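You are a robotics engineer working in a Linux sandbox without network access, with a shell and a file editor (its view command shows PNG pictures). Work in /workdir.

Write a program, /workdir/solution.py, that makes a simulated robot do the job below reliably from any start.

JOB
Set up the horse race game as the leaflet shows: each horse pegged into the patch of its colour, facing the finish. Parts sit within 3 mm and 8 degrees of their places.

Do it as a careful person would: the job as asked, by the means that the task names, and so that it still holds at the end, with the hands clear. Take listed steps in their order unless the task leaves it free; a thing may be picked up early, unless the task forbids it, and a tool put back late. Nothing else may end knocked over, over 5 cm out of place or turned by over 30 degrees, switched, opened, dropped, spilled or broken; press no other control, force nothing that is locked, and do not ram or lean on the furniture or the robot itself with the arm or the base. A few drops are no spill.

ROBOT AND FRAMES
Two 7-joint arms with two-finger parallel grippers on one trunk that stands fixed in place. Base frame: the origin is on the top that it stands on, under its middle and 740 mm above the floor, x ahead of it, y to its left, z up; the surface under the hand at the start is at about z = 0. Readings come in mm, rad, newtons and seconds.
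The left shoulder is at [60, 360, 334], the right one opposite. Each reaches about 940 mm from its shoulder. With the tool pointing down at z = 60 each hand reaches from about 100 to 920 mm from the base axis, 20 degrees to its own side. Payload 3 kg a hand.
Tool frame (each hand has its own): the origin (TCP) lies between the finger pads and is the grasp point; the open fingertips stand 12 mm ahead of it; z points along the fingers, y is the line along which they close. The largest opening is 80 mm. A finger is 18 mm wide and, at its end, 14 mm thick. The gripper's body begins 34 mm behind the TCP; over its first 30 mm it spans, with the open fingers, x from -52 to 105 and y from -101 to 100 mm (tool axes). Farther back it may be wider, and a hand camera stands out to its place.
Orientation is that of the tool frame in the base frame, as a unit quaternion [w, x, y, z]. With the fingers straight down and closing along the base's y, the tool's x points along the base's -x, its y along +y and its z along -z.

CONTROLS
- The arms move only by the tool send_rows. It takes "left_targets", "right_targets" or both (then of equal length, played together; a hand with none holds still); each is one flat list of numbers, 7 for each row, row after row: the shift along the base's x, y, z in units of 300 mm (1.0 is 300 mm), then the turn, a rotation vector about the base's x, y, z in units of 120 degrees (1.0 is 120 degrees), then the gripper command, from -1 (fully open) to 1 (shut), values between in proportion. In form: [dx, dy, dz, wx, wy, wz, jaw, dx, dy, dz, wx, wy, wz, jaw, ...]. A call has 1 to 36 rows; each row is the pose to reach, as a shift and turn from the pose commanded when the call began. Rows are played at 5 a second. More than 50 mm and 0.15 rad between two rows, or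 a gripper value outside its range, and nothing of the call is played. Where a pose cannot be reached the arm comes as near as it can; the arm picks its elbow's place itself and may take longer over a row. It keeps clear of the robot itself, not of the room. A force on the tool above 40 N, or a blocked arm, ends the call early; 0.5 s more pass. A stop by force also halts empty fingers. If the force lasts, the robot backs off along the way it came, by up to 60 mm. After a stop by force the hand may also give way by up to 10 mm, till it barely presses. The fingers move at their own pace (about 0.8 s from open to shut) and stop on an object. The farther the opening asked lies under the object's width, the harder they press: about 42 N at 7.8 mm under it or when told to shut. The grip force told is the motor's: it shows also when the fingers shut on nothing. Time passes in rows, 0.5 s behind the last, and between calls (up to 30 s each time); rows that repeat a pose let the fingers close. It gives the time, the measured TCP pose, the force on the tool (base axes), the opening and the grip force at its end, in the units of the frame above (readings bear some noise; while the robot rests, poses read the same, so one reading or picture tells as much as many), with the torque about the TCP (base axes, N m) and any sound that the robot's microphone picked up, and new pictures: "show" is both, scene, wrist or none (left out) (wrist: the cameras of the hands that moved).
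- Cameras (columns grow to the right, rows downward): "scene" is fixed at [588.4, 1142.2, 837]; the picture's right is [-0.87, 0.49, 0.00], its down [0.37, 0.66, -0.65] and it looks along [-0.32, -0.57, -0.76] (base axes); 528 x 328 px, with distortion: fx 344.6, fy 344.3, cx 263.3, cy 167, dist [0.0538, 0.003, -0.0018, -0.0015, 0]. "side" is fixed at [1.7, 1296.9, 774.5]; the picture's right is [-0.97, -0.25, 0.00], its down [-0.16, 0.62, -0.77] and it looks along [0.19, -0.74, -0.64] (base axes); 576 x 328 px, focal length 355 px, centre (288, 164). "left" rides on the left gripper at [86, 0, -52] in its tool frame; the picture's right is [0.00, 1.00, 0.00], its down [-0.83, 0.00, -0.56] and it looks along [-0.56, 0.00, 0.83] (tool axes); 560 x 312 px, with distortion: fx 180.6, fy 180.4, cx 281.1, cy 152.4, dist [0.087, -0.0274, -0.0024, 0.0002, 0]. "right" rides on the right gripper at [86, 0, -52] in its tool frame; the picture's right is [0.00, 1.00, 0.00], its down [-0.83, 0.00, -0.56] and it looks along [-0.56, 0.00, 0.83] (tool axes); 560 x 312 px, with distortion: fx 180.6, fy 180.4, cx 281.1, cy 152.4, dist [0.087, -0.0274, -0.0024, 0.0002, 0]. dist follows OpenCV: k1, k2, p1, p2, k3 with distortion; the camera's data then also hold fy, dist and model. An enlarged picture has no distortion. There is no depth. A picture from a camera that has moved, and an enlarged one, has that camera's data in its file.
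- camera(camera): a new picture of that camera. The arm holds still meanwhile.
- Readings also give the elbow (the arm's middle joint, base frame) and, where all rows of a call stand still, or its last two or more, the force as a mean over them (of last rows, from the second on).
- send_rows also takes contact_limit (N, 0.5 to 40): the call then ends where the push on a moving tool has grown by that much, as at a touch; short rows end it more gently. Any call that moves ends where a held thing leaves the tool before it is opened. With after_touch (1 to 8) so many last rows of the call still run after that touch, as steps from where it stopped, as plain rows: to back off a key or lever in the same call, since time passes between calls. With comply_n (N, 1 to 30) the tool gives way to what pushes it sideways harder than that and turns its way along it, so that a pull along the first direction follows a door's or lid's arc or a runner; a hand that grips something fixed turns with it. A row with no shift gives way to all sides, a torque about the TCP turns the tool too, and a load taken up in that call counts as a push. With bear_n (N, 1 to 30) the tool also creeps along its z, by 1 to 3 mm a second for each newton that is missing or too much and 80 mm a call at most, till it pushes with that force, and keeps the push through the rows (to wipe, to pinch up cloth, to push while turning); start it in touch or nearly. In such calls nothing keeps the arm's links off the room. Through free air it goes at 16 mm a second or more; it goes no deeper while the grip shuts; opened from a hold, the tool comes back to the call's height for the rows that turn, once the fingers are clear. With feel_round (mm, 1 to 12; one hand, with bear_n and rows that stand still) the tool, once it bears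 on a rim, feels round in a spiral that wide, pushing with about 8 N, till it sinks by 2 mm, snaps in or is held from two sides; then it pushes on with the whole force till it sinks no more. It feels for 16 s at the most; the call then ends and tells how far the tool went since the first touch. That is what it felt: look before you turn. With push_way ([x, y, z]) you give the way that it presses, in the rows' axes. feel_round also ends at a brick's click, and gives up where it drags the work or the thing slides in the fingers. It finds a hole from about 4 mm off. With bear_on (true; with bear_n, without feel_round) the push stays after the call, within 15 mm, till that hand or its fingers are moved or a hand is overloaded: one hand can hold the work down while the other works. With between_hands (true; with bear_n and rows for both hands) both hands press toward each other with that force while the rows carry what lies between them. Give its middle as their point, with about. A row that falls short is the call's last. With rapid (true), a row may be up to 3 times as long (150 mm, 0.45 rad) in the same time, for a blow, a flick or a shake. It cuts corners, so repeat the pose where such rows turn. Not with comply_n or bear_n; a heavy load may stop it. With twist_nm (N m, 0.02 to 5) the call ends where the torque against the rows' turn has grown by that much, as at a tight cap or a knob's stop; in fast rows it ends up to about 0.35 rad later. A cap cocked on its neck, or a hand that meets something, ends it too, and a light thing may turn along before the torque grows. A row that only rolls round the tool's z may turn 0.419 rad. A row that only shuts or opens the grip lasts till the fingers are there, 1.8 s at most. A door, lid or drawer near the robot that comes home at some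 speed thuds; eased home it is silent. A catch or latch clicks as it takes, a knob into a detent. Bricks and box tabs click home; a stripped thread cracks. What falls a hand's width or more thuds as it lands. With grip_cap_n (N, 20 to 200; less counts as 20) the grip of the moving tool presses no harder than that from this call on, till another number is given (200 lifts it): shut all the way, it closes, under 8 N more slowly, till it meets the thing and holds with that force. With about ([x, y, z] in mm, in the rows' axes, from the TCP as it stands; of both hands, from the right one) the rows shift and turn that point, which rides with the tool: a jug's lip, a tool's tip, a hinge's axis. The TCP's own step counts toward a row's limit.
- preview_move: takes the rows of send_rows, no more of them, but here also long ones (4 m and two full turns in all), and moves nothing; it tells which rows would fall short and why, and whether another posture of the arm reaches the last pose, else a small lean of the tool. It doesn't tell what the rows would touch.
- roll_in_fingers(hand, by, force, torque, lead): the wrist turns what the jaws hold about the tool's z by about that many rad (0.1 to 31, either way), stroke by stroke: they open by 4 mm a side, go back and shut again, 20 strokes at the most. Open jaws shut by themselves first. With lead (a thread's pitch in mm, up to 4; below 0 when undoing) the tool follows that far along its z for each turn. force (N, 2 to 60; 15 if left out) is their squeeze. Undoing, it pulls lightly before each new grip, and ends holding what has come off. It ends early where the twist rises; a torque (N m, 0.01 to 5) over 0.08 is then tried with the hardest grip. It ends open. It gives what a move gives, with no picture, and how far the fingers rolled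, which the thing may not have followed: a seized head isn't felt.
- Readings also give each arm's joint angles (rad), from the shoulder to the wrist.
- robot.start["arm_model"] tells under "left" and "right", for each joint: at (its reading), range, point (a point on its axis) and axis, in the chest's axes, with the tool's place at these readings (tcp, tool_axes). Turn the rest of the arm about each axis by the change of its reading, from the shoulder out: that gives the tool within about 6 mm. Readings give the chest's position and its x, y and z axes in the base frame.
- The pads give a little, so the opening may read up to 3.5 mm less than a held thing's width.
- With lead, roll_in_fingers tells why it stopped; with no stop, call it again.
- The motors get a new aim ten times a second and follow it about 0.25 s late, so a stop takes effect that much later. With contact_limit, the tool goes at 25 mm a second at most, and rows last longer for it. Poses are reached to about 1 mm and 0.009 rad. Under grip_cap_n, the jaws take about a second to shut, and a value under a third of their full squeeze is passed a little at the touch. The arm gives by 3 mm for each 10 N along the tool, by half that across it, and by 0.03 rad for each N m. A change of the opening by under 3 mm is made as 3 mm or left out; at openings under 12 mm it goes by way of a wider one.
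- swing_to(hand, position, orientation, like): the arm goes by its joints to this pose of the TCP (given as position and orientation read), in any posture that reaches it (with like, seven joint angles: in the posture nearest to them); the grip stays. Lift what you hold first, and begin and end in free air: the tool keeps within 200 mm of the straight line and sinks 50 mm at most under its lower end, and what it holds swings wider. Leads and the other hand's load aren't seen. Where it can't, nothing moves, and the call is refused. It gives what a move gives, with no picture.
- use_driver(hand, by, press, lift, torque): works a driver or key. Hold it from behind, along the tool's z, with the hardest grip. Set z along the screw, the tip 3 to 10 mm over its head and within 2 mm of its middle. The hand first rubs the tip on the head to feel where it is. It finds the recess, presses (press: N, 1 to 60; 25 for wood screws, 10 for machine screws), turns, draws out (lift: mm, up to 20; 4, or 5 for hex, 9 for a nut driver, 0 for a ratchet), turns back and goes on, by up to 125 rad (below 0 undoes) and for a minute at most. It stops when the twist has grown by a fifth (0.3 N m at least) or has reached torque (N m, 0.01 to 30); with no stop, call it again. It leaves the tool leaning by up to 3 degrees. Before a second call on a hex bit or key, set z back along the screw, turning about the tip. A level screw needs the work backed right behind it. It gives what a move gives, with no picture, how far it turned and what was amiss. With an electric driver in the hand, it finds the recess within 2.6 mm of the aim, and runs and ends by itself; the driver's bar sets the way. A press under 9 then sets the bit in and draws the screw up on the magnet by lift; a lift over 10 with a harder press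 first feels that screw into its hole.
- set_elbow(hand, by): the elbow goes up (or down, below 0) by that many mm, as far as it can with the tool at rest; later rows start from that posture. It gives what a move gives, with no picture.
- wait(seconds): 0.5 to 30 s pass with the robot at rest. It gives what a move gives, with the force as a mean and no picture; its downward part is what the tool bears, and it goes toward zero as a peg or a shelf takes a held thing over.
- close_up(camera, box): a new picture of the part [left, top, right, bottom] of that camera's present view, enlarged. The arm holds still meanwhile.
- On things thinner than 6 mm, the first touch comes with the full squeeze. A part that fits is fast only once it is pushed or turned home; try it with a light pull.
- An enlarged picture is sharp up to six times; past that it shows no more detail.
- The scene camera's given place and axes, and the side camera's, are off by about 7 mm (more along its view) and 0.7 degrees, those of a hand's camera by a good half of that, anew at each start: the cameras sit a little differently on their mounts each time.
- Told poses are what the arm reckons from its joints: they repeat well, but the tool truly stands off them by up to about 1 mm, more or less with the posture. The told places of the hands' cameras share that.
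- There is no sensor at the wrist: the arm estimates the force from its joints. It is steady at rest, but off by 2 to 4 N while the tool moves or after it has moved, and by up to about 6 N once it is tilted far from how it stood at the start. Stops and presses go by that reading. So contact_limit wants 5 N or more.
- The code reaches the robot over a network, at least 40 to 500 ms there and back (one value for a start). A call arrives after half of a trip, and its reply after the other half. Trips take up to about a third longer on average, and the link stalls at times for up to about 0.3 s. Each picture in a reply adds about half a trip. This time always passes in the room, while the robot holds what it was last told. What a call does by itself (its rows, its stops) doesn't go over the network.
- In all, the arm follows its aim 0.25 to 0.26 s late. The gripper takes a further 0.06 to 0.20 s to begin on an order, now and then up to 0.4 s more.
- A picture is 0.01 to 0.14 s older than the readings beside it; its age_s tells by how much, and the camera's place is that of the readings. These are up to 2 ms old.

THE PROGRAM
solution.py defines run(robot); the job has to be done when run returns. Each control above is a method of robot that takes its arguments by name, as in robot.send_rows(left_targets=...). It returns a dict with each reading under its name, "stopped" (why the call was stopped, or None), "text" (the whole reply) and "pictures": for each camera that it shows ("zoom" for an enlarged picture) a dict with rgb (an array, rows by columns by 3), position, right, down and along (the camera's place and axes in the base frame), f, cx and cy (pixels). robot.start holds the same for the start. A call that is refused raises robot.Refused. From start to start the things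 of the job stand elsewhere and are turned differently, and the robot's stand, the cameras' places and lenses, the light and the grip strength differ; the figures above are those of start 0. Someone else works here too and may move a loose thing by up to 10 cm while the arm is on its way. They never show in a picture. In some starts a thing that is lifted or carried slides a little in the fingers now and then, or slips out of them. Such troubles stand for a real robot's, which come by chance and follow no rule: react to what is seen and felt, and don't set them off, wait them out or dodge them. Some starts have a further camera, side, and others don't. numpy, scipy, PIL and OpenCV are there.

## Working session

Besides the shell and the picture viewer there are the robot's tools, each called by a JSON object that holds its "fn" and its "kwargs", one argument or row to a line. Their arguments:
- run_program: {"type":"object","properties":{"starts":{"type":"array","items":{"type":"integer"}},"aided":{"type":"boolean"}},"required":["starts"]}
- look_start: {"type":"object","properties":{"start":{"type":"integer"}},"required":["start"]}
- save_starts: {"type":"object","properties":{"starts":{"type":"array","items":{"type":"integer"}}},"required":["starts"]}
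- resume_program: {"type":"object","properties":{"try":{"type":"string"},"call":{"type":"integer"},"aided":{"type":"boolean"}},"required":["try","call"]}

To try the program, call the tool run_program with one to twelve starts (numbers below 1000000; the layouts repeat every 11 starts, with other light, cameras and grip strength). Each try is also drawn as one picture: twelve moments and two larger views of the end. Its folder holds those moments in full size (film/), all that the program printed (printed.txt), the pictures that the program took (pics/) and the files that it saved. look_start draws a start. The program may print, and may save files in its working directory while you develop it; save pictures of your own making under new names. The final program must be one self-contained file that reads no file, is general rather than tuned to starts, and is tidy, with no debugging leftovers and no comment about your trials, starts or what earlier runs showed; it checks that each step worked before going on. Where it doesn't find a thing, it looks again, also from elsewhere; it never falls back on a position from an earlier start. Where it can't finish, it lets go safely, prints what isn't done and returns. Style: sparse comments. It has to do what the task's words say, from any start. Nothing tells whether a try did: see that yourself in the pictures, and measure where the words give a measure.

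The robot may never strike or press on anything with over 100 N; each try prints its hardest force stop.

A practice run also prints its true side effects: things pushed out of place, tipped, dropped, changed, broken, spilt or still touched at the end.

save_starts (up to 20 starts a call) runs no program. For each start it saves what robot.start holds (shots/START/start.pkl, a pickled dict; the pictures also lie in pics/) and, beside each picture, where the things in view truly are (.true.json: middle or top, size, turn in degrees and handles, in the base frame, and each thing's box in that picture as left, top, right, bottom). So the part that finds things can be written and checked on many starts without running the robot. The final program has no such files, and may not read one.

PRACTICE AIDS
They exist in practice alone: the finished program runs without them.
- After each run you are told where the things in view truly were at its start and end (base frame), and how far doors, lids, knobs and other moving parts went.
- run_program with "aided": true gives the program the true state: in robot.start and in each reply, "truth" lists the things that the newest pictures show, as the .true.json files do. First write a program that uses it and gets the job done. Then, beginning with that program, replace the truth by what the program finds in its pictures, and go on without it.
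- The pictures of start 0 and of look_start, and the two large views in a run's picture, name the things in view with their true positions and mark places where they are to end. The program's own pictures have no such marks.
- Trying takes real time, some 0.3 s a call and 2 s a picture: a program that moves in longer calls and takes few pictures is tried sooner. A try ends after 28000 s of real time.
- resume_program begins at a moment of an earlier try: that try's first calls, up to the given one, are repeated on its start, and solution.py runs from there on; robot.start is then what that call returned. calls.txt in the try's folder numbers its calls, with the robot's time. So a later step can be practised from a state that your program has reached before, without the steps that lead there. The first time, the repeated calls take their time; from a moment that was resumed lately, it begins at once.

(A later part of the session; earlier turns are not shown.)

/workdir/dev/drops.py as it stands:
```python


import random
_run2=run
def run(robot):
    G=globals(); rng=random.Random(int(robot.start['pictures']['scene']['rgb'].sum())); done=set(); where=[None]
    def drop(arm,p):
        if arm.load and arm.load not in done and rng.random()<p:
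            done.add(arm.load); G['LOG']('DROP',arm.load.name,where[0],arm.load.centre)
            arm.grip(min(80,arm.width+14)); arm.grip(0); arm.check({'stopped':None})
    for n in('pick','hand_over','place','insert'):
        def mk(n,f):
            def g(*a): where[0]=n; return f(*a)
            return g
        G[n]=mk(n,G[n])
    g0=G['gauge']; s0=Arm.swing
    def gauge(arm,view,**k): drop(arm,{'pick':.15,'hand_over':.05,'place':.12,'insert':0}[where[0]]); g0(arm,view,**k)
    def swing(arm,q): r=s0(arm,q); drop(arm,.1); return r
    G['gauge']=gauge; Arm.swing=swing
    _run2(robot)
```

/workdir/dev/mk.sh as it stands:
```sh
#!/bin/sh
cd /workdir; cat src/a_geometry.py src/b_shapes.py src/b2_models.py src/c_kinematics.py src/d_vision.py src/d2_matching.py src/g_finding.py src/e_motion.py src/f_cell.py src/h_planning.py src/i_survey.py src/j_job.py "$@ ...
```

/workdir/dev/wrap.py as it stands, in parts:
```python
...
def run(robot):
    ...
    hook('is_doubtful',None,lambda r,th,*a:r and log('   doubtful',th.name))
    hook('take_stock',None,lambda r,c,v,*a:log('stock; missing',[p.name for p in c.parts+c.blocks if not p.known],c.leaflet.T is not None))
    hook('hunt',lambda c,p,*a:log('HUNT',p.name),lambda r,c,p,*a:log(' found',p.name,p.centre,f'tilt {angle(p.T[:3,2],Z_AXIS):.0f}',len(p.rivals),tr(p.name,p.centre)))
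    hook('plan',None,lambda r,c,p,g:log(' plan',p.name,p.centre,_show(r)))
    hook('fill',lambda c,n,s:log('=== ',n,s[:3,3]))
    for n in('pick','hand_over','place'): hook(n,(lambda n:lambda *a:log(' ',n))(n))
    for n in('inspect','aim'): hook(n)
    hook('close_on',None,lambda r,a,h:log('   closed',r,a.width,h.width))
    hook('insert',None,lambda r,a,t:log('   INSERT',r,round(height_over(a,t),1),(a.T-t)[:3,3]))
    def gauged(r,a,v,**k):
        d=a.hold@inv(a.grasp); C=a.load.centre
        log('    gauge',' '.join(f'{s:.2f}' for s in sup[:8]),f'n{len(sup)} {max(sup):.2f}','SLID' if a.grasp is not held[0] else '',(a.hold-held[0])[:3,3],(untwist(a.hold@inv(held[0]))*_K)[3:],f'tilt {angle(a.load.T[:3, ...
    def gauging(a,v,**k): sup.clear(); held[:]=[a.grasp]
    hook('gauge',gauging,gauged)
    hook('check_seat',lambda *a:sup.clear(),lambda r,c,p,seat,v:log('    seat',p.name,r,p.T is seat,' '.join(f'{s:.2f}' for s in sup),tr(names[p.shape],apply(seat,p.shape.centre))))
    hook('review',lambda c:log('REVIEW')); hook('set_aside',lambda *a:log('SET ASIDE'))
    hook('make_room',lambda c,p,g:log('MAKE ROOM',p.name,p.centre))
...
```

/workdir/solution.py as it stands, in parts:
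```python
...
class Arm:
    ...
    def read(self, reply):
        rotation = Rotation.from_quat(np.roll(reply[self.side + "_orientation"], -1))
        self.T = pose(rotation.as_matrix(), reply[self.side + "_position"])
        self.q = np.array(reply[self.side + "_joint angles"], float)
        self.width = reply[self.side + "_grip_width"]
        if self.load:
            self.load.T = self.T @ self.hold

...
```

{"fn": "run_program", "kwargs": {
  "starts": [440,441,442,443,444,445,446,447,448,449,450]
}}

```text
start 440: the program crashed; ended at 166 s after 84 calls; force stops 0; side effects: rg yellow is still touched; picture: runs/028_start440/film.png
truly, at the start (base frame, mm): race track board middle [319.0, 469.0, 11.0], turned -92.0 degrees; red horse middle [503.0, 848.0, 25.0], turned -177.0 degrees; blue horse middle [320.0, 925.0, 25.0], turned -27.0 degrees; yellow horse middle [109.0, 737.0, 25.0], turned 20.0 degrees; purple horse middle [131.0, 869.0, 25.0], turned -136.0 degrees; orange horse middle [459.0, 687.0, 25.0], turned -16.0 degrees; black horse middle [57.0, 604.0, 25.0], turned -25.0 degrees; white fence middle [112.0, 222.0, 5.0], turned 52.0 degrees; white fence middle [79.0, 110.0, 20.0], turned 110.0 degrees; white fence middle [359.0, 203.0, 30.0], turned -90.0 degrees; white fence middle [122.0, 536.0, 20.0], turned 86.0 degrees; striped post middle [459.0, 251.0, 58.0], turned -90.0 degrees; striped post middle [459.0, 203.0, 58.0], turned -90.0 degrees; little gold cup middle [459.0, 155.0, 35.0], turned -90.0 degrees; finish beam middle [349.0, 103.0, 13.0], turned -95.0 degrees; vanilla ring donut middle [399.0, 14.0, 18.0], turned -82.0 degrees
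truly, at the end (base frame, mm): race track board middle [319.0, 469.0, 11.0], turned -92.0 degrees; red horse middle [503.0, 848.0, 25.0], turned -177.0 degrees; blue horse middle [320.0, 925.0, 25.0], turned -27.0 degrees; yellow horse middle [341.0, 601.0, 37.0], turned -92.0 degrees; purple horse middle [131.0, 869.0, 25.0], turned -136.0 degrees; orange horse middle [459.0, 687.0, 25.0], turned -16.0 degrees; black horse middle [57.0, 604.0, 25.0], turned -25.0 degrees; white fence middle [112.0, 222.0, 5.0], turned 52.0 degrees; white fence middle [79.0, 110.0, 20.0], turned 110.0 degrees; white fence middle [359.0, 203.0, 30.0], turned -90.0 degrees; white fence middle [122.0, 536.0, 20.0], turned 86.0 degrees; striped post middle [459.0, 251.0, 58.0], turned -90.0 degrees; striped post middle [459.0, 203.0, 58.0], turned -90.0 degrees; little gold cup middle [459.0, 155.0, 35.0], turned -90.0 degrees; finish beam middle [349.0, 103.0, 13.0], turned -95.0 degrees; horse block middle [325.0, 780.0, 10.0], turned -90.0 degrees
Traceback (most recent call last):
  File "solution.py", line 2324, in run
    _run(R); log('end')
    ~~~~^^^
  File "solution.py", line 2201, in run
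    fill(cell, name, slot)
    ~~~~^^^^^^^^^^^^^^^^^^
  File "solution.py", line 2284, in g
    try: r=f(*a,**k)
           ~^^^^^^^^
  File "solution.py", line 2173, in fill
    setbacks += filter(None, [attempt(advance, cell, name, slot)])
                              ~~~~~~~^^^^^^^^^^^^^^^^^^^^^^^^^^^
  File "solution.py", line 2149, in attempt
    step(*arguments)
    ~~~~^^^^^^^^^^^^
  File "solution.py", line 2266, in advance
    pickle.dump(('advance',state(c),name,slot),out); out.flush(); return adv(c,name,slot,*a)
                                                                         ~~~^^^^^^^^^^^^^^^^
  File "solution.py", line 2143, in advance
    place(cell, part, slot, steps[1])
    ~~~~~^^^^^^^^^^^^^^^^^^^^^^^^^^^^
  File "solution.py", line 2284, in g
    try: r=f(*a,**k)
           ~^^^^^^^^
  File "solution.py", line 2029, in place
    if insert(arm, target, cell.board.T @ slot):
       ~~~~~~^^^^^^^^^^^^^^^^^^^^^^^^^^^^^^^^^^
  File "solution.py", line 2289, in g
    if after: after(r,*a,**k)
              ~~~~~^^^^^^^^^^
TypeError: run.<locals>.<lambda>() takes 3 positional arguments but 4 were given

start 441: the program crashed; ended at 230 s after 119 calls; force stops 0; side effects: rg yellow is still touched; picture: runs/028_start441/film.png
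truly, at the start (base frame, mm): race track board middle [361.0, 276.0, 11.0], turned -90.0 degrees; red horse middle [353.0, 211.0, 28.0], turned 156.0 degrees; blue horse middle [307.0, 754.0, 25.0], turned -60.0 degrees; yellow horse middle [467.0, 573.0, 25.0], turned 84.0 degrees; purple horse middle [162.0, 492.0, 25.0], turned -148.0 degrees; orange horse middle [464.0, 664.0, 25.0], turned 68.0 degrees; black horse middle [393.0, 682.0, 25.0], turned 173.0 degrees; white fence middle [216.0, -4.0, 30.0], turned -92.0 degrees; white fence middle [261.0, -5.0, 30.0], turned -92.0 degrees; white fence middle [123.0, -16.0, 20.0], turned 61.0 degrees; white fence middle [351.0, -9.0, 30.0], turned -92.0 degrees; striped post middle [408.0, 37.0, 58.0], turned -92.0 degrees; striped post middle [406.0, -11.0, 58.0], turned -92.0 degrees; little gold cup middle [547.0, 22.0, 25.0], turned 60.0 degrees; finish beam middle [347.0, -110.0, 13.0], turned -87.0 degrees; horse block middle [325.0, 580.0, 10.0], turned -90.0 degrees
truly, at the end (base frame, mm): race track board middle [361.0, 276.0, 11.0], turned -90.0 degrees; red horse middle [353.0, 211.0, 28.0], turned 156.0 degrees; blue horse middle [307.0, 754.0, 25.0], turned -60.0 degrees; yellow horse middle [379.0, 409.0, 38.0], turned -90.0 degrees; purple horse middle [162.0, 492.0, 25.0], turned -148.0 degrees; orange horse middle [464.0, 664.0, 25.0], turned 68.0 degrees; black horse middle [393.0, 682.0, 25.0], turned 173.0 degrees; white fence middle [216.0, -4.0, 30.0], turned -92.0 degrees; white fence middle [261.0, -5.0, 30.0], turned -92.0 degrees; white fence middle [123.0, -16.0, 20.0], turned 61.0 degrees; white fence middle [351.0, -9.0, 30.0], turned -92.0 degrees; striped post middle [408.0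, 37.0, 58.0], turned -92.0 degrees; striped post middle [406.0, -11.0, 58.0], turned -92.0 degrees; little gold cup middle [547.0, 22.0, 25.0], turned 60.0 degrees; finish beam middle [347.0, -110.0, 13.0], turned -87.0 degrees; horse block middle [325.0, 580.0, 10.0], turned -90.0 degrees
Traceback (most recent call last):
  File "solution.py", line 2324, in run
    _run(R); log('end')
    ~~~~^^^
  File "solution.py", line 2201, in run
    fill(cell, name, slot)
    ~~~~^^^^^^^^^^^^^^^^^^
  File "solution.py", line 2284, in g
    try: r=f(*a,**k)
           ~^^^^^^^^
  File "solution.py", line 2173, in fill
    setbacks += filter(None, [attempt(advance, cell, name, slot)])
                              ~~~~~~~^^^^^^^^^^^^^^^^^^^^^^^^^^^
  File "solution.py", line 2149, in attempt
    step(*arguments)
    ~~~~^^^^^^^^^^^^
  File "solution.py", line 2266, in advance
    pickle.dump(('advance',state(c),name,slot),out); out.flush(); return adv(c,name,slot,*a)
                                                                         ~~~^^^^^^^^^^^^^^^^
  File "solution.py", line 2143, in advance
    place(cell, part, slot, steps[1])
    ~~~~~^^^^^^^^^^^^^^^^^^^^^^^^^^^^
  File "solution.py", line 2284, in g
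    try: r=f(*a,**k)
           ~^^^^^^^^
  File "solution.py", line 2029, in place
    if insert(arm, target, cell.board.T @ slot):
       ~~~~~~^^^^^^^^^^^^^^^^^^^^^^^^^^^^^^^^^^
  File "solution.py", line 2289, in g
    if after: after(r,*a,**k)
              ~~~~~^^^^^^^^^^
TypeError: run.<locals>.<lambda>() takes 3 positional arguments but 4 were given

start 442: the program crashed; ended at 203 s after 97 calls; force stops 0; side effects: rg yellow is still touched; picture: runs/028_start442/film.png
truly, at the start (base frame, mm): race track board middle [335.0, 180.0, 11.0], turned -90.0 degrees; red horse middle [531.0, 466.0, 25.0], turned -77.0 degrees; blue horse middle [477.0, 602.0, 25.0], turned -172.0 degrees; yellow horse middle [100.0, 173.0, 25.0], turned -136.0 degrees; purple horse middle [112.0, 570.0, 25.0], turned 3.0 degrees; orange horse middle [469.0, 404.0, 25.0], turned -43.0 degrees; black horse middle [378.0, 653.0, 25.0], turned -178.0 degrees; white fence middle [217.0, -130.0, 30.0], turned -54.0 degrees; white fence middle [129.0, -130.0, 20.0], turned -99.0 degrees; white fence middle [316.0, -101.0, 30.0], turned -94.0 degrees; white fence middle [361.0, -104.0, 30.0], turned -94.0 degrees; striped post middle [419.0, -60.0, 58.0], turned -94.0 degrees; striped post middle [416.0, -108.0, 58.0], turned -94.0 degrees; little gold cup middle [501.0, -107.0, 12.0], turned 93.0 degrees; finish beam middle [332.0, -210.0, 13.0], turned -92.0 degrees; horse block middle [325.0, 480.0, 10.0], turned -90.0 degrees
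truly, at the end (base frame, mm): race track board middle [335.0, 180.0, 11.0], turned -90.0 degrees; red horse middle [531.0, 466.0, 25.0], turned -77.0 degrees; blue horse middle [477.0, 602.0, 25.0], turned -172.0 degrees; yellow horse middle [353.0, 312.0, 37.0], turned -90.0 degrees; purple horse middle [112.0, 570.0, 25.0], turned 3.0 degrees; orange horse middle [469.0, 404.0, 25.0], turned -43.0 degrees; black horse middle [378.0, 653.0, 25.0], turned -178.0 degrees; white fence middle [217.0, -130.0, 30.0], turned -54.0 degrees; white fence middle [129.0, -130.0, 20.0], turned -99.0 degrees; white fence middle [316.0, -101.0, 30.0], turned -94.0 degrees; white fence middle [361.0, -104.0, 30.0], turned -94.0 degrees; striped post middle [419.0, -60.0, 58.0], turned -94.0 degrees; striped post middle [416.0, -108.0, 58.0], turned -94.0 degrees; little gold cup middle [501.0, -107.0, 12.0], turned 93.0 degrees; finish beam middle [332.0, -210.0, 13.0], turned -92.0 degrees; horse block middle [325.0, 480.0, 10.0], turned -90.0 degrees
Traceback (most recent call last):
  File "solution.py", line 2324, in run
    _run(R); log('end')
    ~~~~^^^
  File "solution.py", line 2201, in run
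    fill(cell, name, slot)
    ~~~~^^^^^^^^^^^^^^^^^^
  File "solution.py", line 2284, in g
    try: r=f(*a,**k)
           ~^^^^^^^^
  File "solution.py", line 2173, in fill
    setbacks += filter(None, [attempt(advance, cell, name, slot)])
                              ~~~~~~~^^^^^^^^^^^^^^^^^^^^^^^^^^^
  File "solution.py", line 2149, in attempt
    step(*arguments)
    ~~~~^^^^^^^^^^^^
  File "solution.py", line 2266, in advance
    pickle.dump(('advance',state(c),name,slot),out); out.flush(); return adv(c,name,slot,*a)
                                                                         ~~~^^^^^^^^^^^^^^^^
  File "solution.py", line 2143, in advance
    place(cell, part, slot, steps[1])
    ~~~~~^^^^^^^^^^^^^^^^^^^^^^^^^^^^
  File "solution.py", line 2284, in g
    try: r=f(*a,**k)
           ~^^^^^^^^
  File "solution.py", line 2029, in place
    if insert(arm, target, cell.board.T @ slot):
       ~~~~~~^^^^^^^^^^^^^^^^^^^^^^^^^^^^^^^^^^
  File "solution.py", line 2289, in g
    if after: after(r,*a,**k)
              ~~~~~^^^^^^^^^^
TypeError: run.<locals>.<lambda>() takes 3 positional arguments but 4 were given

start 443: the program crashed; ended at 174 s after 88 calls; force stops 0; side effects: rg yellow is still touched; picture: runs/028_start443/film.png
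truly, at the start (base frame, mm): race track board middle [333.0, 37.0, 11.0], turned -86.0 degrees; red horse middle [214.0, 466.0, 25.0], turned -81.0 degrees; blue horse middle [457.0, 278.0, 25.0], turned 90.0 degrees; yellow horse middle [279.0, 502.0, 25.0], turned 74.0 degrees; purple horse middle [58.0, 175.0, 25.0], turned 123.0 degrees; orange horse middle [500.0, 296.0, 25.0], turned -97.0 degrees; black horse middle [438.0, 505.0, 25.0], turned -158.0 degrees; white fence middle [225.0, -248.0, 30.0], turned -90.0 degrees; white fence middle [93.0, -128.0, 20.0], turned 95.0 degrees; white fence middle [315.0, -248.0, 30.0], turned -90.0 degrees; white fence middle [111.0, -207.0, 20.0], turned -1.0 degrees; striped post middle [415.0, -200.0, 58.0], turned -90.0 degrees; striped post middle [415.0, -248.0, 58.0], turned -90.0 degrees; little gold cup middle [516.0, -275.0, 25.0], turned 66.0 degrees; finish beam middle [357.0, -355.0, 13.0], turned -85.0 degrees; race game leaflet middle [615.0, 16.0, 133.0], turned -90.0 degrees
truly, at the end (base frame, mm): race track board middle [333.0, 37.0, 11.0], turned -86.0 degrees; red horse middle [214.0, 466.0, 25.0], turned -81.0 degrees; blue horse middle [457.0, 278.0, 25.0], turned 90.0 degrees; yellow horse middle [342.0, 170.0, 37.0], turned -86.0 degrees; purple horse middle [58.0, 175.0, 25.0], turned 123.0 degrees; orange horse middle [500.0, 296.0, 25.0], turned -97.0 degrees; black horse middle [438.0, 505.0, 25.0], turned -158.0 degrees; white fence middle [225.0, -248.0, 30.0], turned -90.0 degrees; white fence middle [93.0, -128.0, 20.0], turned 95.0 degrees; white fence middle [315.0, -248.0, 30.0], turned -90.0 degrees; white fence middle [111.0, -207.0, 20.0], turned -1.0 degrees; striped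 post middle [415.0, -200.0, 58.0], turned -90.0 degrees; striped post middle [415.0, -248.0, 58.0], turned -90.0 degrees; little gold cup middle [516.0, -275.0, 25.0], turned 66.0 degrees; finish beam middle [357.0, -355.0, 13.0], turned -85.0 degrees; horse block middle [325.0, 330.0, 10.0], turned -90.0 degrees
Traceback (most recent call last):
  File "solution.py", line 2324, in run
    _run(R); log('end')
    ~~~~^^^
  File "solution.py", line 2201, in run
    fill(cell, name, slot)
    ~~~~^^^^^^^^^^^^^^^^^^
  File "solution.py", line 2284, in g
    try: r=f(*a,**k)
           ~^^^^^^^^
  File "solution.py", line 2173, in fill
    setbacks += filter(None, [attempt(advance, cell, name, slot)])
                              ~~~~~~~^^^^^^^^^^^^^^^^^^^^^^^^^^^
  File "solution.py", line 2149, in attempt
    step(*arguments)
    ~~~~^^^^^^^^^^^^
  File "solution.py", line 2266, in advance
    pickle.dump(('advance',state(c),name,slot),out); out.flush(); return adv(c,name,slot,*a)
                                                                         ~~~^^^^^^^^^^^^^^^^
  File "solution.py", line 2143, in advance
    place(cell, part, slot, steps[1])
    ~~~~~^^^^^^^^^^^^^^^^^^^^^^^^^^^^
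  File "solution.py", line 2284, in g
    try: r=f(*a,**k)
           ~^^^^^^^^
  File "solution.py", line 2029, in place
    if insert(arm, target, cell.board.T @ slot):
       ~~~~~~^^^^^^^^^^^^^^^^^^^^^^^^^^^^^^^^^^
  File "solution.py", line 2289, in g
    if after: after(r,*a,**k)
              ~~~~~^^^^^^^^^^
TypeError: run.<locals>.<lambda>() takes 3 positional arguments but 4 were given

start 444: the program crashed; ended at 164 s after 82 calls; force stops 0; side effects: rg yellow is still touched; picture: runs/028_start444/film.png
truly, at the start (base frame, mm): race track board middle [310.0, 385.0, 11.0], turned -91.0 degrees; red horse middle [527.0, 663.0, 25.0], turned -47.0 degrees; blue horse middle [157.0, 776.0, 25.0], turned -36.0 degrees; yellow horse middle [250.0, 637.0, 35.0], turned -90.0 degrees; purple horse middle [484.0, 814.0, 25.0], turned -153.0 degrees; orange horse middle [59.0, 637.0, 25.0], turned -143.0 degrees; black horse middle [377.0, 809.0, 25.0], turned 11.0 degrees; white fence middle [225.0, 102.0, 30.0], turned -90.0 degrees; white fence middle [270.0, 102.0, 30.0], turned -90.0 degrees; white fence middle [315.0, 102.0, 30.0], turned -90.0 degrees; white fence middle [549.0, 97.0, 20.0], turned 47.0 degrees; striped post middle [415.0, 150.0, 58.0], turned -90.0 degrees; striped post middle [415.0, 102.0, 58.0], turned -90.0 degrees; little gold cup middle [129.0, 180.0, 25.0], turned 147.0 degrees; finish beam middle [274.0, -6.0, 13.0], turned -89.0 degrees; vanilla ring donut middle [399.0, -86.0, 18.0], turned -82.0 degrees
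truly, at the end (base frame, mm): race track board middle [310.0, 385.0, 11.0], turned -91.0 degrees; red horse middle [527.0, 663.0, 25.0], turned -47.0 degrees; blue horse middle [157.0, 776.0, 25.0], turned -36.0 degrees; yellow horse middle [330.0, 517.0, 37.0], turned -91.0 degrees; purple horse middle [484.0, 814.0, 25.0], turned -153.0 degrees; orange horse middle [59.0, 637.0, 25.0], turned -143.0 degrees; black horse middle [377.0, 809.0, 25.0], turned 11.0 degrees; white fence middle [225.0, 102.0, 30.0], turned -90.0 degrees; white fence middle [270.0, 102.0, 30.0], turned -90.0 degrees; white fence middle [315.0, 102.0, 30.0], turned -90.0 degrees; white fence middle [549.0, 97.0, 20.0], turned 47.0 degrees; striped post middle [415.0, 150.0, 58.0], turned -90.0 degrees; striped post middle [415.0, 102.0, 58.0], turned -90.0 degrees; little gold cup middle [129.0, 180.0, 25.0], turned 147.0 degrees; finish beam middle [274.0, -6.0, 13.0], turned -89.0 degrees; horse block middle [325.0, 680.0, 10.0], turned -90.0 degrees
Traceback (most recent call last):
  File "solution.py", line 2324, in run
    _run(R); log('end')
    ~~~~^^^
  File "solution.py", line 2201, in run
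    fill(cell, name, slot)
    ~~~~^^^^^^^^^^^^^^^^^^
  File "solution.py", line 2284, in g
    try: r=f(*a,**k)
           ~^^^^^^^^
  File "solution.py", line 2173, in fill
    setbacks += filter(None, [attempt(advance, cell, name, slot)])
                              ~~~~~~~^^^^^^^^^^^^^^^^^^^^^^^^^^^
  File "solution.py", line 2149, in attempt
    step(*arguments)
    ~~~~^^^^^^^^^^^^
  File "solution.py", line 2266, in advance
    pickle.dump(('advance',state(c),name,slot),out); out.flush(); return adv(c,name,slot,*a)
                                                                         ~~~^^^^^^^^^^^^^^^^
  File "solution.py", line 2143, in advance
    place(cell, part, slot, steps[1])
    ~~~~~^^^^^^^^^^^^^^^^^^^^^^^^^^^^
  File "solution.py", line 2284, in g
    try: r=f(*a,**k)
           ~^^^^^^^^
  File "solution.py", line 2029, in place
    if insert(arm, target, cell.board.T @ slot):
       ~~~~~~^^^^^^^^^^^^^^^^^^^^^^^^^^^^^^^^^^
  File "solution.py", line 2289, in g
    if after: after(r,*a,**k)
              ~~~~~^^^^^^^^^^
TypeError: run.<locals>.<lambda>() takes 3 positional arguments but 4 were given

start 445: the program crashed; ended at 165 s after 90 calls; force stops 0; side effects: rg yellow is still touched; picture: runs/028_start445/film.png
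truly, at the start (base frame, mm): race track board middle [343.0, 383.0, 11.0], turned -89.0 degrees; red horse middle [83.0, 662.0, 25.0], turned -25.0 degrees; blue horse middle [512.0, 700.0, 25.0], turned 83.0 degrees; yellow horse middle [460.0, 628.0, 25.0], turned 163.0 degrees; purple horse middle [182.0, 675.0, 6.0], turned 164.0 degrees; orange horse middle [63.0, 496.0, 25.0], turned -127.0 degrees; black horse middle [353.0, 827.0, 25.0], turned -46.0 degrees; white fence middle [216.0, 72.0, 30.0], turned 125.0 degrees; white fence middle [270.0, 102.0, 30.0], turned -90.0 degrees; white fence middle [328.0, 179.0, 20.0], turned -179.0 degrees; white fence middle [360.0, 102.0, 30.0], turned -90.0 degrees; striped post middle [415.0, 150.0, 58.0], turned -90.0 degrees; striped post middle [415.0, 102.0, 58.0], turned -90.0 degrees; little gold cup middle [519.0, 115.0, 25.0], turned -154.0 degrees; finish beam middle [271.0, -6.0, 13.0], turned -89.0 degrees; horse block middle [325.0, 680.0, 10.0], turned -90.0 degrees
truly, at the end (base frame, mm): race track board middle [343.0, 383.0, 11.0], turned -89.0 degrees; red horse middle [83.0, 662.0, 25.0], turned -25.0 degrees; blue horse middle [512.0, 700.0, 25.0], turned 83.0 degrees; yellow horse middle [358.0, 516.0, 37.0], turned -89.0 degrees; purple horse middle [182.0, 675.0, 6.0], turned 164.0 degrees; orange horse middle [63.0, 496.0, 25.0], turned -127.0 degrees; black horse middle [353.0, 827.0, 25.0], turned -46.0 degrees; white fence middle [216.0, 72.0, 30.0], turned 125.0 degrees; white fence middle [270.0, 102.0, 30.0], turned -90.0 degrees; white fence middle [328.0, 179.0, 20.0], turned -179.0 degrees; white fence middle [360.0, 102.0, 30.0], turned -90.0 degrees; striped post middle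 [415.0, 150.0, 58.0], turned -90.0 degrees; striped post middle [415.0, 102.0, 58.0], turned -90.0 degrees; little gold cup middle [519.0, 115.0, 25.0], turned -154.0 degrees; finish beam middle [271.0, -6.0, 13.0], turned -89.0 degrees; horse block middle [325.0, 680.0, 10.0], turned -90.0 degrees
Traceback (most recent call last):
  File "solution.py", line 2324, in run
    _run(R); log('end')
    ~~~~^^^
  File "solution.py", line 2201, in run
    fill(cell, name, slot)
    ~~~~^^^^^^^^^^^^^^^^^^
  File "solution.py", line 2284, in g
    try: r=f(*a,**k)
           ~^^^^^^^^
  File "solution.py", line 2173, in fill
    setbacks += filter(None, [attempt(advance, cell, name, slot)])
                              ~~~~~~~^^^^^^^^^^^^^^^^^^^^^^^^^^^
  File "solution.py", line 2149, in attempt
    step(*arguments)
    ~~~~^^^^^^^^^^^^
  File "solution.py", line 2266, in advance
    pickle.dump(('advance',state(c),name,slot),out); out.flush(); return adv(c,name,slot,*a)
                                                                         ~~~^^^^^^^^^^^^^^^^
  File "solution.py", line 2143, in advance
    place(cell, part, slot, steps[1])
    ~~~~~^^^^^^^^^^^^^^^^^^^^^^^^^^^^
  File "solution.py", line 2284, in g
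    try: r=f(*a,**k)
           ~^^^^^^^^
  File "solution.py", line 2029, in place
    if insert(arm, target, cell.board.T @ slot):
       ~~~~~~^^^^^^^^^^^^^^^^^^^^^^^^^^^^^^^^^^
  File "solution.py", line 2289, in g
    if after: after(r,*a,**k)
              ~~~~~^^^^^^^^^^
TypeError: run.<locals>.<lambda>() takes 3 positional arguments but 4 were given

start 446: the program crashed; ended at 193 s after 114 calls; force stops 0; side effects: rg yellow is still touched; picture: runs/028_start446/film.png
truly, at the start (base frame, mm): race track board middle [325.0, 272.0, 11.0], turned -91.0 degrees; red horse middle [330.0, 749.0, 25.0], turned 58.0 degrees; blue horse middle [512.0, 582.0, 25.0], turned 6.0 degrees; yellow horse middle [218.0, 723.0, 25.0], turned 168.0 degrees; purple horse middle [78.0, 539.0, 25.0], turned 92.0 degrees; orange horse middle [169.0, 498.0, 25.0], turned -139.0 degrees; black horse middle [519.0, 642.0, 25.0], turned 111.0 degrees; white fence middle [72.0, 194.0, 20.0], turned -38.0 degrees; white fence middle [117.0, 28.0, 20.0], turned 41.0 degrees; white fence middle [322.0, -10.0, 30.0], turned -88.0 degrees; white fence middle [367.0, -8.0, 30.0], turned -88.0 degrees; striped post middle [420.0, 42.0, 58.0], turned -88.0 degrees; striped post middle [422.0, -6.0, 58.0], turned -88.0 degrees; little gold cup middle [72.0, -72.0, 25.0], turned -29.0 degrees; finish beam middle [466.0, -113.0, 13.0], turned 91.0 degrees; horse block middle [325.0, 580.0, 10.0], turned -90.0 degrees
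truly, at the end (base frame, mm): race track board middle [325.0, 272.0, 11.0], turned -91.0 degrees; red horse middle [330.0, 749.0, 25.0], turned 58.0 degrees; blue horse middle [512.0, 582.0, 25.0], turned 6.0 degrees; yellow horse middle [346.0, 404.0, 37.0], turned -91.0 degrees; purple horse middle [78.0, 539.0, 25.0], turned 92.0 degrees; orange horse middle [169.0, 498.0, 25.0], turned -139.0 degrees; black horse middle [519.0, 642.0, 25.0], turned 111.0 degrees; white fence middle [72.0, 194.0, 20.0], turned -38.0 degrees; white fence middle [117.0, 28.0, 20.0], turned 41.0 degrees; white fence middle [322.0, -10.0, 30.0], turned -88.0 degrees; white fence middle [367.0, -8.0, 30.0], turned -88.0 degrees; striped post middle [420.0, 42.0, 58.0], turned -88.0 degrees; striped post middle [422.0, -6.0, 58.0], turned -88.0 degrees; little gold cup middle [72.0, -72.0, 25.0], turned -29.0 degrees; finish beam middle [466.0, -113.0, 13.0], turned 91.0 degrees; horse block middle [325.0, 580.0, 10.0], turned -90.0 degrees
Traceback (most recent call last):
  File "solution.py", line 2324, in run
    _run(R); log('end')
    ~~~~^^^
  File "solution.py", line 2201, in run
    fill(cell, name, slot)
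    ~~~~^^^^^^^^^^^^^^^^^^
  File "solution.py", line 2284, in g
    try: r=f(*a,**k)
           ~^^^^^^^^
  File "solution.py", line 2173, in fill
    setbacks += filter(None, [attempt(advance, cell, name, slot)])
                              ~~~~~~~^^^^^^^^^^^^^^^^^^^^^^^^^^^
  File "solution.py", line 2149, in attempt
    step(*arguments)
    ~~~~^^^^^^^^^^^^
  File "solution.py", line 2266, in advance
    pickle.dump(('advance',state(c),name,slot),out); out.flush(); return adv(c,name,slot,*a)
                                                                         ~~~^^^^^^^^^^^^^^^^
  File "solution.py", line 2143, in advance
    place(cell, part, slot, steps[1])
    ~~~~~^^^^^^^^^^^^^^^^^^^^^^^^^^^^
  File "solution.py", line 2284, in g
    try: r=f(*a,**k)
           ~^^^^^^^^
  File "solution.py", line 2029, in place
    if insert(arm, target, cell.board.T @ slot):
       ~~~~~~^^^^^^^^^^^^^^^^^^^^^^^^^^^^^^^^^^
  File "solution.py", line 2289, in g
    if after: after(r,*a,**k)
              ~~~~~^^^^^^^^^^
TypeError: run.<locals>.<lambda>() takes 3 positional arguments but 4 were given

start 447: the program crashed; ended at 154 s after 86 calls; force stops 0; side effects: rg yellow is still touched; picture: runs/028_start447/film.png
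truly, at the start (base frame, mm): race track board middle [335.0, 380.0, 11.0], turned -90.0 degrees; red horse middle [480.0, 681.0, 25.0], turned -138.0 degrees; blue horse middle [124.0, 643.0, 25.0], turned 101.0 degrees; yellow horse middle [471.0, 625.0, 25.0], turned -10.0 degrees; purple horse middle [135.0, 491.0, 25.0], turned -30.0 degrees; orange horse middle [400.0, 637.0, 35.0], turned -90.0 degrees; black horse middle [178.0, 647.0, 6.0], turned 148.0 degrees; white fence middle [241.0, 117.0, 30.0], turned -96.0 degrees; white fence middle [285.0, 112.0, 30.0], turned -96.0 degrees; white fence middle [111.0, 142.0, 20.0], turned 42.0 degrees; white fence middle [375.0, 103.0, 30.0], turned -96.0 degrees; striped post middle [434.0, 146.0, 58.0], turned -96.0 degrees; striped post middle [430.0, 98.0, 58.0], turned -96.0 degrees; little gold cup middle [516.0, 105.0, 25.0], turned 85.0 degrees; finish beam middle [335.0, -4.0, 13.0], turned -90.0 degrees; horse block middle [325.0, 680.0, 10.0], turned -90.0 degrees
truly, at the end (base frame, mm): race track board middle [335.0, 380.0, 11.0], turned -90.0 degrees; red horse middle [480.0, 681.0, 25.0], turned -138.0 degrees; blue horse middle [124.0, 643.0, 25.0], turned 101.0 degrees; yellow horse middle [353.0, 512.0, 37.0], turned -90.0 degrees; purple horse middle [135.0, 491.0, 25.0], turned -30.0 degrees; orange horse middle [400.0, 637.0, 35.0], turned -90.0 degrees; black horse middle [178.0, 647.0, 6.0], turned 148.0 degrees; white fence middle [241.0, 117.0, 30.0], turned -96.0 degrees; white fence middle [285.0, 112.0, 30.0], turned -96.0 degrees; white fence middle [111.0, 142.0, 20.0], turned 42.0 degrees; white fence middle [375.0, 103.0, 30.0], turned -96.0 degrees; striped post middle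 [434.0, 146.0, 58.0], turned -96.0 degrees; striped post middle [430.0, 98.0, 58.0], turned -96.0 degrees; little gold cup middle [516.0, 105.0, 25.0], turned 85.0 degrees; finish beam middle [335.0, -4.0, 13.0], turned -90.0 degrees; horse block middle [325.0, 680.0, 10.0], turned -90.0 degrees
Traceback (most recent call last):
  File "solution.py", line 2324, in run
    _run(R); log('end')
    ~~~~^^^
  File "solution.py", line 2201, in run
    fill(cell, name, slot)
    ~~~~^^^^^^^^^^^^^^^^^^
  File "solution.py", line 2284, in g
    try: r=f(*a,**k)
           ~^^^^^^^^
  File "solution.py", line 2173, in fill
    setbacks += filter(None, [attempt(advance, cell, name, slot)])
                              ~~~~~~~^^^^^^^^^^^^^^^^^^^^^^^^^^^
  File "solution.py", line 2149, in attempt
    step(*arguments)
    ~~~~^^^^^^^^^^^^
  File "solution.py", line 2266, in advance
    pickle.dump(('advance',state(c),name,slot),out); out.flush(); return adv(c,name,slot,*a)
                                                                         ~~~^^^^^^^^^^^^^^^^
  File "solution.py", line 2143, in advance
    place(cell, part, slot, steps[1])
    ~~~~~^^^^^^^^^^^^^^^^^^^^^^^^^^^^
  File "solution.py", line 2284, in g
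    try: r=f(*a,**k)
           ~^^^^^^^^
  File "solution.py", line 2029, in place
    if insert(arm, target, cell.board.T @ slot):
       ~~~~~~^^^^^^^^^^^^^^^^^^^^^^^^^^^^^^^^^^
  File "solution.py", line 2289, in g
    if after: after(r,*a,**k)
              ~~~~~^^^^^^^^^^
TypeError: run.<locals>.<lambda>() takes 3 positional arguments but 4 were given

start 448: the program crashed; ended at 240 s after 132 calls; force stops 0; side effects: rg yellow is still touched; picture: runs/028_start448/film.png
truly, at the start (base frame, mm): race track board middle [341.0, -512.0, 11.0], turned -92.0 degrees; red horse middle [325.0, -263.0, 35.0], turned -90.0 degrees; blue horse middle [475.0, -77.0, 25.0], turned -66.0 degrees; yellow horse middle [137.0, -238.0, 25.0], turned 24.0 degrees; purple horse middle [138.0, -473.0, 25.0], turned -153.0 degrees; orange horse middle [206.0, -82.0, 25.0], turned -10.0 degrees; black horse middle [544.0, -174.0, 25.0], turned -173.0 degrees; white fence middle [225.0, -798.0, 30.0], turned -90.0 degrees; white fence middle [270.0, -798.0, 30.0], turned -90.0 degrees; white fence middle [116.0, -595.0, 20.0], turned -84.0 degrees; white fence middle [130.0, -774.0, 20.0], turned 31.0 degrees; striped post middle [415.0, -750.0, 58.0], turned -90.0 degrees; striped post middle [415.0, -798.0, 58.0], turned -90.0 degrees; little gold cup middle [469.0, -748.0, 25.0], turned -119.0 degrees; finish beam middle [375.0, -908.0, 13.0], turned -89.0 degrees; horse block middle [325.0, -220.0, 10.0], turned -90.0 degrees
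truly, at the end (base frame, mm): race track board middle [341.0, -512.0, 11.0], turned -92.0 degrees; red horse middle [325.0, -263.0, 35.0], turned -90.0 degrees; blue horse middle [475.0, -77.0, 25.0], turned -66.0 degrees; yellow horse middle [363.0, -380.0, 37.0], turned -91.0 degrees; purple horse middle [138.0, -473.0, 25.0], turned -153.0 degrees; orange horse middle [206.0, -82.0, 25.0], turned -10.0 degrees; black horse middle [544.0, -174.0, 25.0], turned -173.0 degrees; white fence middle [225.0, -798.0, 30.0], turned -90.0 degrees; white fence middle [270.0, -798.0, 30.0], turned -90.0 degrees; white fence middle [116.0, -595.0, 20.0], turned -84.0 degrees; white fence middle [130.0, -774.0, 20.0], turned 31.0 degrees; striped post middle [415.0, -750.0, 58.0], turned -90.0 degrees; striped post middle [415.0, -798.0, 58.0], turned -90.0 degrees; little gold cup middle [469.0, -748.0, 25.0], turned -119.0 degrees; finish beam middle [375.0, -908.0, 13.0], turned -89.0 degrees; horse block middle [325.0, -220.0, 10.0], turned -90.0 degrees
Traceback (most recent call last):
  File "solution.py", line 2324, in run
    _run(R); log('end')
    ~~~~^^^
  File "solution.py", line 2201, in run
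    fill(cell, name, slot)
    ~~~~^^^^^^^^^^^^^^^^^^
  File "solution.py", line 2284, in g
    try: r=f(*a,**k)
           ~^^^^^^^^
  File "solution.py", line 2173, in fill
    setbacks += filter(None, [attempt(advance, cell, name, slot)])
                              ~~~~~~~^^^^^^^^^^^^^^^^^^^^^^^^^^^
  File "solution.py", line 2149, in attempt
    step(*arguments)
    ~~~~^^^^^^^^^^^^
  File "solution.py", line 2266, in advance
    pickle.dump(('advance',state(c),name,slot),out); out.flush(); return adv(c,name,slot,*a)
                                                                         ~~~^^^^^^^^^^^^^^^^
  File "solution.py", line 2143, in advance
    place(cell, part, slot, steps[1])
    ~~~~~^^^^^^^^^^^^^^^^^^^^^^^^^^^^
  File "solution.py", line 2284, in g
    try: r=f(*a,**k)
           ~^^^^^^^^
  File "solution.py", line 2029, in place
    if insert(arm, target, cell.board.T @ slot):
       ~~~~~~^^^^^^^^^^^^^^^^^^^^^^^^^^^^^^^^^^
  File "solution.py", line 2289, in g
    if after: after(r,*a,**k)
              ~~~~~^^^^^^^^^^
TypeError: run.<locals>.<lambda>() takes 3 positional arguments but 4 were given

start 449: the program crashed; ended at 173 s after 85 calls; force stops 0; side effects: rg yellow is still touched; picture: runs/028_start449/film.png
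truly, at the start (base frame, mm): race track board middle [339.0, 478.0, 11.0], turned -93.0 degrees; red horse middle [150.0, 493.0, 25.0], turned 53.0 degrees; blue horse middle [301.0, 939.0, 25.0], turned -119.0 degrees; yellow horse middle [130.0, 828.0, 25.0], turned -157.0 degrees; purple horse middle [93.0, 645.0, 25.0], turned -3.0 degrees; orange horse middle [466.0, 715.0, 25.0], turned 111.0 degrees; black horse middle [554.0, 812.0, 25.0], turned 54.0 degrees; white fence middle [225.0, 202.0, 30.0], turned -90.0 degrees; white fence middle [270.0, 202.0, 30.0], turned -90.0 degrees; white fence middle [566.0, 179.0, 20.0], turned -141.0 degrees; white fence middle [360.0, 202.0, 30.0], turned -90.0 degrees; striped post middle [415.0, 250.0, 58.0], turned -90.0 degrees; striped post middle [415.0, 202.0, 58.0], turned -90.0 degrees; little gold cup middle [119.0, 229.0, 25.0], turned 120.0 degrees; finish beam middle [389.0, 87.0, 13.0], turned -88.0 degrees; vanilla ring donut middle [399.0, 14.0, 18.0], turned -82.0 degrees
truly, at the end (base frame, mm): race track board middle [339.0, 478.0, 11.0], turned -93.0 degrees; red horse middle [150.0, 493.0, 25.0], turned 53.0 degrees; blue horse middle [301.0, 939.0, 25.0], turned -119.0 degrees; yellow horse middle [363.0, 610.0, 37.0], turned -93.0 degrees; purple horse middle [93.0, 645.0, 25.0], turned -3.0 degrees; orange horse middle [466.0, 715.0, 25.0], turned 111.0 degrees; black horse middle [554.0, 812.0, 25.0], turned 54.0 degrees; white fence middle [225.0, 202.0, 30.0], turned -90.0 degrees; white fence middle [270.0, 202.0, 30.0], turned -90.0 degrees; white fence middle [566.0, 179.0, 20.0], turned -141.0 degrees; white fence middle [360.0, 202.0, 30.0], turned -90.0 degrees; striped post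 middle [415.0, 250.0, 58.0], turned -90.0 degrees; striped post middle [415.0, 202.0, 58.0], turned -90.0 degrees; little gold cup middle [119.0, 229.0, 25.0], turned 120.0 degrees; finish beam middle [389.0, 87.0, 13.0], turned -88.0 degrees; horse block middle [325.0, 780.0, 10.0], turned -90.0 degrees
Traceback (most recent call last):
  File "solution.py", line 2324, in run
    _run(R); log('end')
    ~~~~^^^
  File "solution.py", line 2201, in run
    fill(cell, name, slot)
    ~~~~^^^^^^^^^^^^^^^^^^
  File "solution.py", line 2284, in g
    try: r=f(*a,**k)
           ~^^^^^^^^
  File "solution.py", line 2173, in fill
    setbacks += filter(None, [attempt(advance, cell, name, slot)])
                              ~~~~~~~^^^^^^^^^^^^^^^^^^^^^^^^^^^
  File "solution.py", line 2149, in attempt
    step(*arguments)
    ~~~~^^^^^^^^^^^^
  File "solution.py", line 2266, in advance
    pickle.dump(('advance',state(c),name,slot),out); out.flush(); return adv(c,name,slot,*a)
                                                                         ~~~^^^^^^^^^^^^^^^^
  File "solution.py", line 2143, in advance
    place(cell, part, slot, steps[1])
    ~~~~~^^^^^^^^^^^^^^^^^^^^^^^^^^^^
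  File "solution.py", line 2284, in g
    try: r=f(*a,**k)
           ~^^^^^^^^
  File "solution.py", line 2029, in place
    if insert(arm, target, cell.board.T @ slot):
       ~~~~~~^^^^^^^^^^^^^^^^^^^^^^^^^^^^^^^^^^
  File "solution.py", line 2289, in g
    if after: after(r,*a,**k)
              ~~~~~^^^^^^^^^^
TypeError: run.<locals>.<lambda>() takes 3 positional arguments but 4 were given

start 450: the program crashed; ended at 179 s after 105 calls; force stops 0; side effects: rg yellow is still touched; picture: runs/028_start450/film.png
truly, at the start (base frame, mm): race track board middle [318.0, -27.0, 11.0], turned -90.0 degrees; red horse middle [83.0, 177.0, 25.0], turned 109.0 degrees; blue horse middle [475.0, 347.0, 25.0], turned -62.0 degrees; yellow horse middle [135.0, 166.0, 25.0], turned 102.0 degrees; purple horse middle [299.0, 317.0, 35.0], turned -90.0 degrees; orange horse middle [374.0, 231.0, 35.0], turned -90.0 degrees; black horse middle [302.0, 410.0, 25.0], turned 33.0 degrees; white fence middle [225.0, -298.0, 30.0], turned -90.0 degrees; white fence middle [80.0, -191.0, 20.0], turned 100.0 degrees; white fence middle [315.0, -298.0, 30.0], turned -90.0 degrees; white fence middle [577.0, -256.0, 20.0], turned -125.0 degrees; striped post middle [415.0, -250.0, 58.0], turned -90.0 degrees; striped post middle [415.0, -298.0, 58.0], turned -90.0 degrees; little gold cup middle [492.0, -331.0, 11.0], turned 77.0 degrees; finish beam middle [273.0, -408.0, 13.0], turned -94.0 degrees; race game leaflet middle [605.0, 28.0, 133.0], turned -92.0 degrees
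truly, at the end (base frame, mm): race track board middle [318.0, -27.0, 11.0], turned -90.0 degrees; red horse middle [83.0, 177.0, 25.0], turned 109.0 degrees; blue horse middle [475.0, 347.0, 25.0], turned -62.0 degrees; yellow horse middle [337.0, 105.0, 37.0], turned -90.0 degrees; purple horse middle [299.0, 317.0, 35.0], turned -90.0 degrees; orange horse middle [374.0, 231.0, 35.0], turned -90.0 degrees; black horse middle [302.0, 410.0, 25.0], turned 33.0 degrees; white fence middle [225.0, -298.0, 30.0], turned -90.0 degrees; white fence middle [80.0, -191.0, 20.0], turned 100.0 degrees; white fence middle [315.0, -298.0, 30.0], turned -90.0 degrees; white fence middle [577.0, -256.0, 20.0], turned -125.0 degrees; striped post middle [415.0, -250.0, 58.0], turned -90.0 degrees; striped post middle [415.0, -298.0, 58.0], turned -90.0 degrees; little gold cup middle [492.0, -331.0, 11.0], turned 77.0 degrees; finish beam middle [273.0, -408.0, 13.0], turned -94.0 degrees; horse block middle [299.0, 274.0, 10.0], turned -90.0 degrees
Traceback (most recent call last):
  File "solution.py", line 2324, in run
    _run(R); log('end')
    ~~~~^^^
  File "solution.py", line 2201, in run
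    fill(cell, name, slot)
    ~~~~^^^^^^^^^^^^^^^^^^
  File "solution.py", line 2284, in g
    try: r=f(*a,**k)
           ~^^^^^^^^
  File "solution.py", line 2173, in fill
    setbacks += filter(None, [attempt(advance, cell, name, slot)])
                              ~~~~~~~^^^^^^^^^^^^^^^^^^^^^^^^^^^
  File "solution.py", line 2149, in attempt
    step(*arguments)
    ~~~~^^^^^^^^^^^^
  File "solution.py", line 2266, in advance
    pickle.dump(('advance',state(c),name,slot),out); out.flush(); return adv(c,name,slot,*a)
                                                                         ~~~^^^^^^^^^^^^^^^^
  File "solution.py", line 2143, in advance
    place(cell, part, slot, steps[1])
    ~~~~~^^^^^^^^^^^^^^^^^^^^^^^^^^^^
  File "solution.py", line 2284, in g
    try: r=f(*a,**k)
           ~^^^^^^^^
  File "solution.py", line 2029, in place
    if insert(arm, target, cell.board.T @ slot):
       ~~~~~~^^^^^^^^^^^^^^^^^^^^^^^^^^^^^^^^^^
  File "solution.py", line 2289, in g
    if after: after(r,*a,**k)
              ~~~~~^^^^^^^^^^
TypeError: run.<locals>.<lambda>() takes 3 positional arguments but 4 were given
```

```bash
cd /workdir; sed -i "s/hook('insert',None,lambda r,a,t:log/hook('insert',None,lambda r,a,t,*_:log/" dev/wrap.py; sed -i "s/def gauge(arm,view,\*\*k): drop(arm,{'pick':.15,'hand_over':.05,'place':.12,'insert':0}\[where\[0\]\]); g0(arm,view,\*\*k)/def gauge(arm,view,**k): drop(arm,{'pick':.15,'hand_over':.05,'place':.12,'insert':0}[where[0]]); return g0(arm,view,**k)/" dev/drops.py; grep -n "hook('insert'" dev/wrap.py; grep -n "def gauge" dev/drops.py; sh dev/mk.sh dev/wrap.py; python3 -m pyflakes solution.py 2>&1 | head; python3 -c "import ast;ast.parse(open('solution.py').read())"; rm -rf runs/028_*/rec.pkl runs/028_*/snap.pkl; df -h . | tail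 -1
```

```text
104:    hook('insert',None,lambda r,a,t,*_:log('   INSERT',r,round(height_over(a,t),1),(a.T-t)[:3,3]))
17:    def gauge(arm,view,**k): drop(arm,{'pick':.15,'hand_over':.05,'place':.12,'insert':0}[where[0]]); return g0(arm,view,**k)
python3.13: No module named pyflakes
/dev/vda        252G   11G   71G  13% /
```

{"fn": "run_program", "kwargs": {
  "starts": [552]
}}

```text
start 552: the program ran to its end; ended at 122 s after 70 calls; force stops 0; side effects: none; picture: runs/029_start552/film.png
truly, at the start (base frame, mm): race track board middle [335.0, 180.0, 11.0], turned -90.0 degrees; red horse middle [531.0, 466.0, 25.0], turned -77.0 degrees; blue horse middle [476.0, 602.0, 25.0], turned -172.0 degrees; yellow horse middle [100.0, 173.0, 25.0], turned -136.0 degrees; purple horse middle [111.0, 570.0, 25.0], turned 3.0 degrees; orange horse middle [469.0, 404.0, 25.0], turned -43.0 degrees; black horse middle [378.0, 653.0, 25.0], turned -178.0 degrees; white fence middle [217.0, -130.0, 30.0], turned -54.0 degrees; white fence middle [129.0, -130.0, 20.0], turned -99.0 degrees; white fence middle [316.0, -101.0, 30.0], turned -94.0 degrees; white fence middle [361.0, -104.0, 30.0], turned -94.0 degrees; striped post middle [419.0, -60.0, 58.0], turned -94.0 degrees; striped post middle [416.0, -108.0, 58.0], turned -94.0 degrees; little gold cup middle [501.0, -107.0, 12.0], turned 93.0 degrees; finish beam middle [332.0, -210.0, 13.0], turned -92.0 degrees; race game leaflet middle [608.0, 142.0, 133.0], turned -88.0 degrees
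truly, at the end (base frame, mm): race track board middle [335.0, 180.0, 11.0], turned -90.0 degrees; red horse middle [531.0, 466.0, 25.0], turned -77.0 degrees; blue horse middle [476.0, 602.0, 25.0], turned -172.0 degrees; yellow horse middle [100.0, 173.0, 25.0], turned -136.0 degrees; purple horse middle [111.0, 570.0, 25.0], turned 3.0 degrees; orange horse middle [469.0, 404.0, 25.0], turned -43.0 degrees; black horse middle [378.0, 653.0, 25.0], turned -178.0 degrees; white fence middle [217.0, -130.0, 30.0], turned -54.0 degrees; white fence middle [129.0, -130.0, 20.0], turned -99.0 degrees; white fence middle [316.0, -101.0, 30.0], turned -94.0 degrees; white fence middle [361.0, -104.0, 30.0], turned -94.0 degrees; striped post middle [419.0, -60.0, 58.0], turned -94.0 degrees; striped post middle [416.0, -108.0, 58.0], turned -94.0 degrees; little gold cup middle [501.0, -107.0, 12.0], turned 93.0 degrees; finish beam middle [332.0, -210.0, 13.0], turned -92.0 degrees; race game leaflet middle [608.0, 142.0, 133.0], turned -88.0 degrees
Stopped: the board was not found
Not set up: yellow horse, blue horse, red horse, black horse, orange horse, purple horse, fence, fence, fence, fence, cup, post, post, beam
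```

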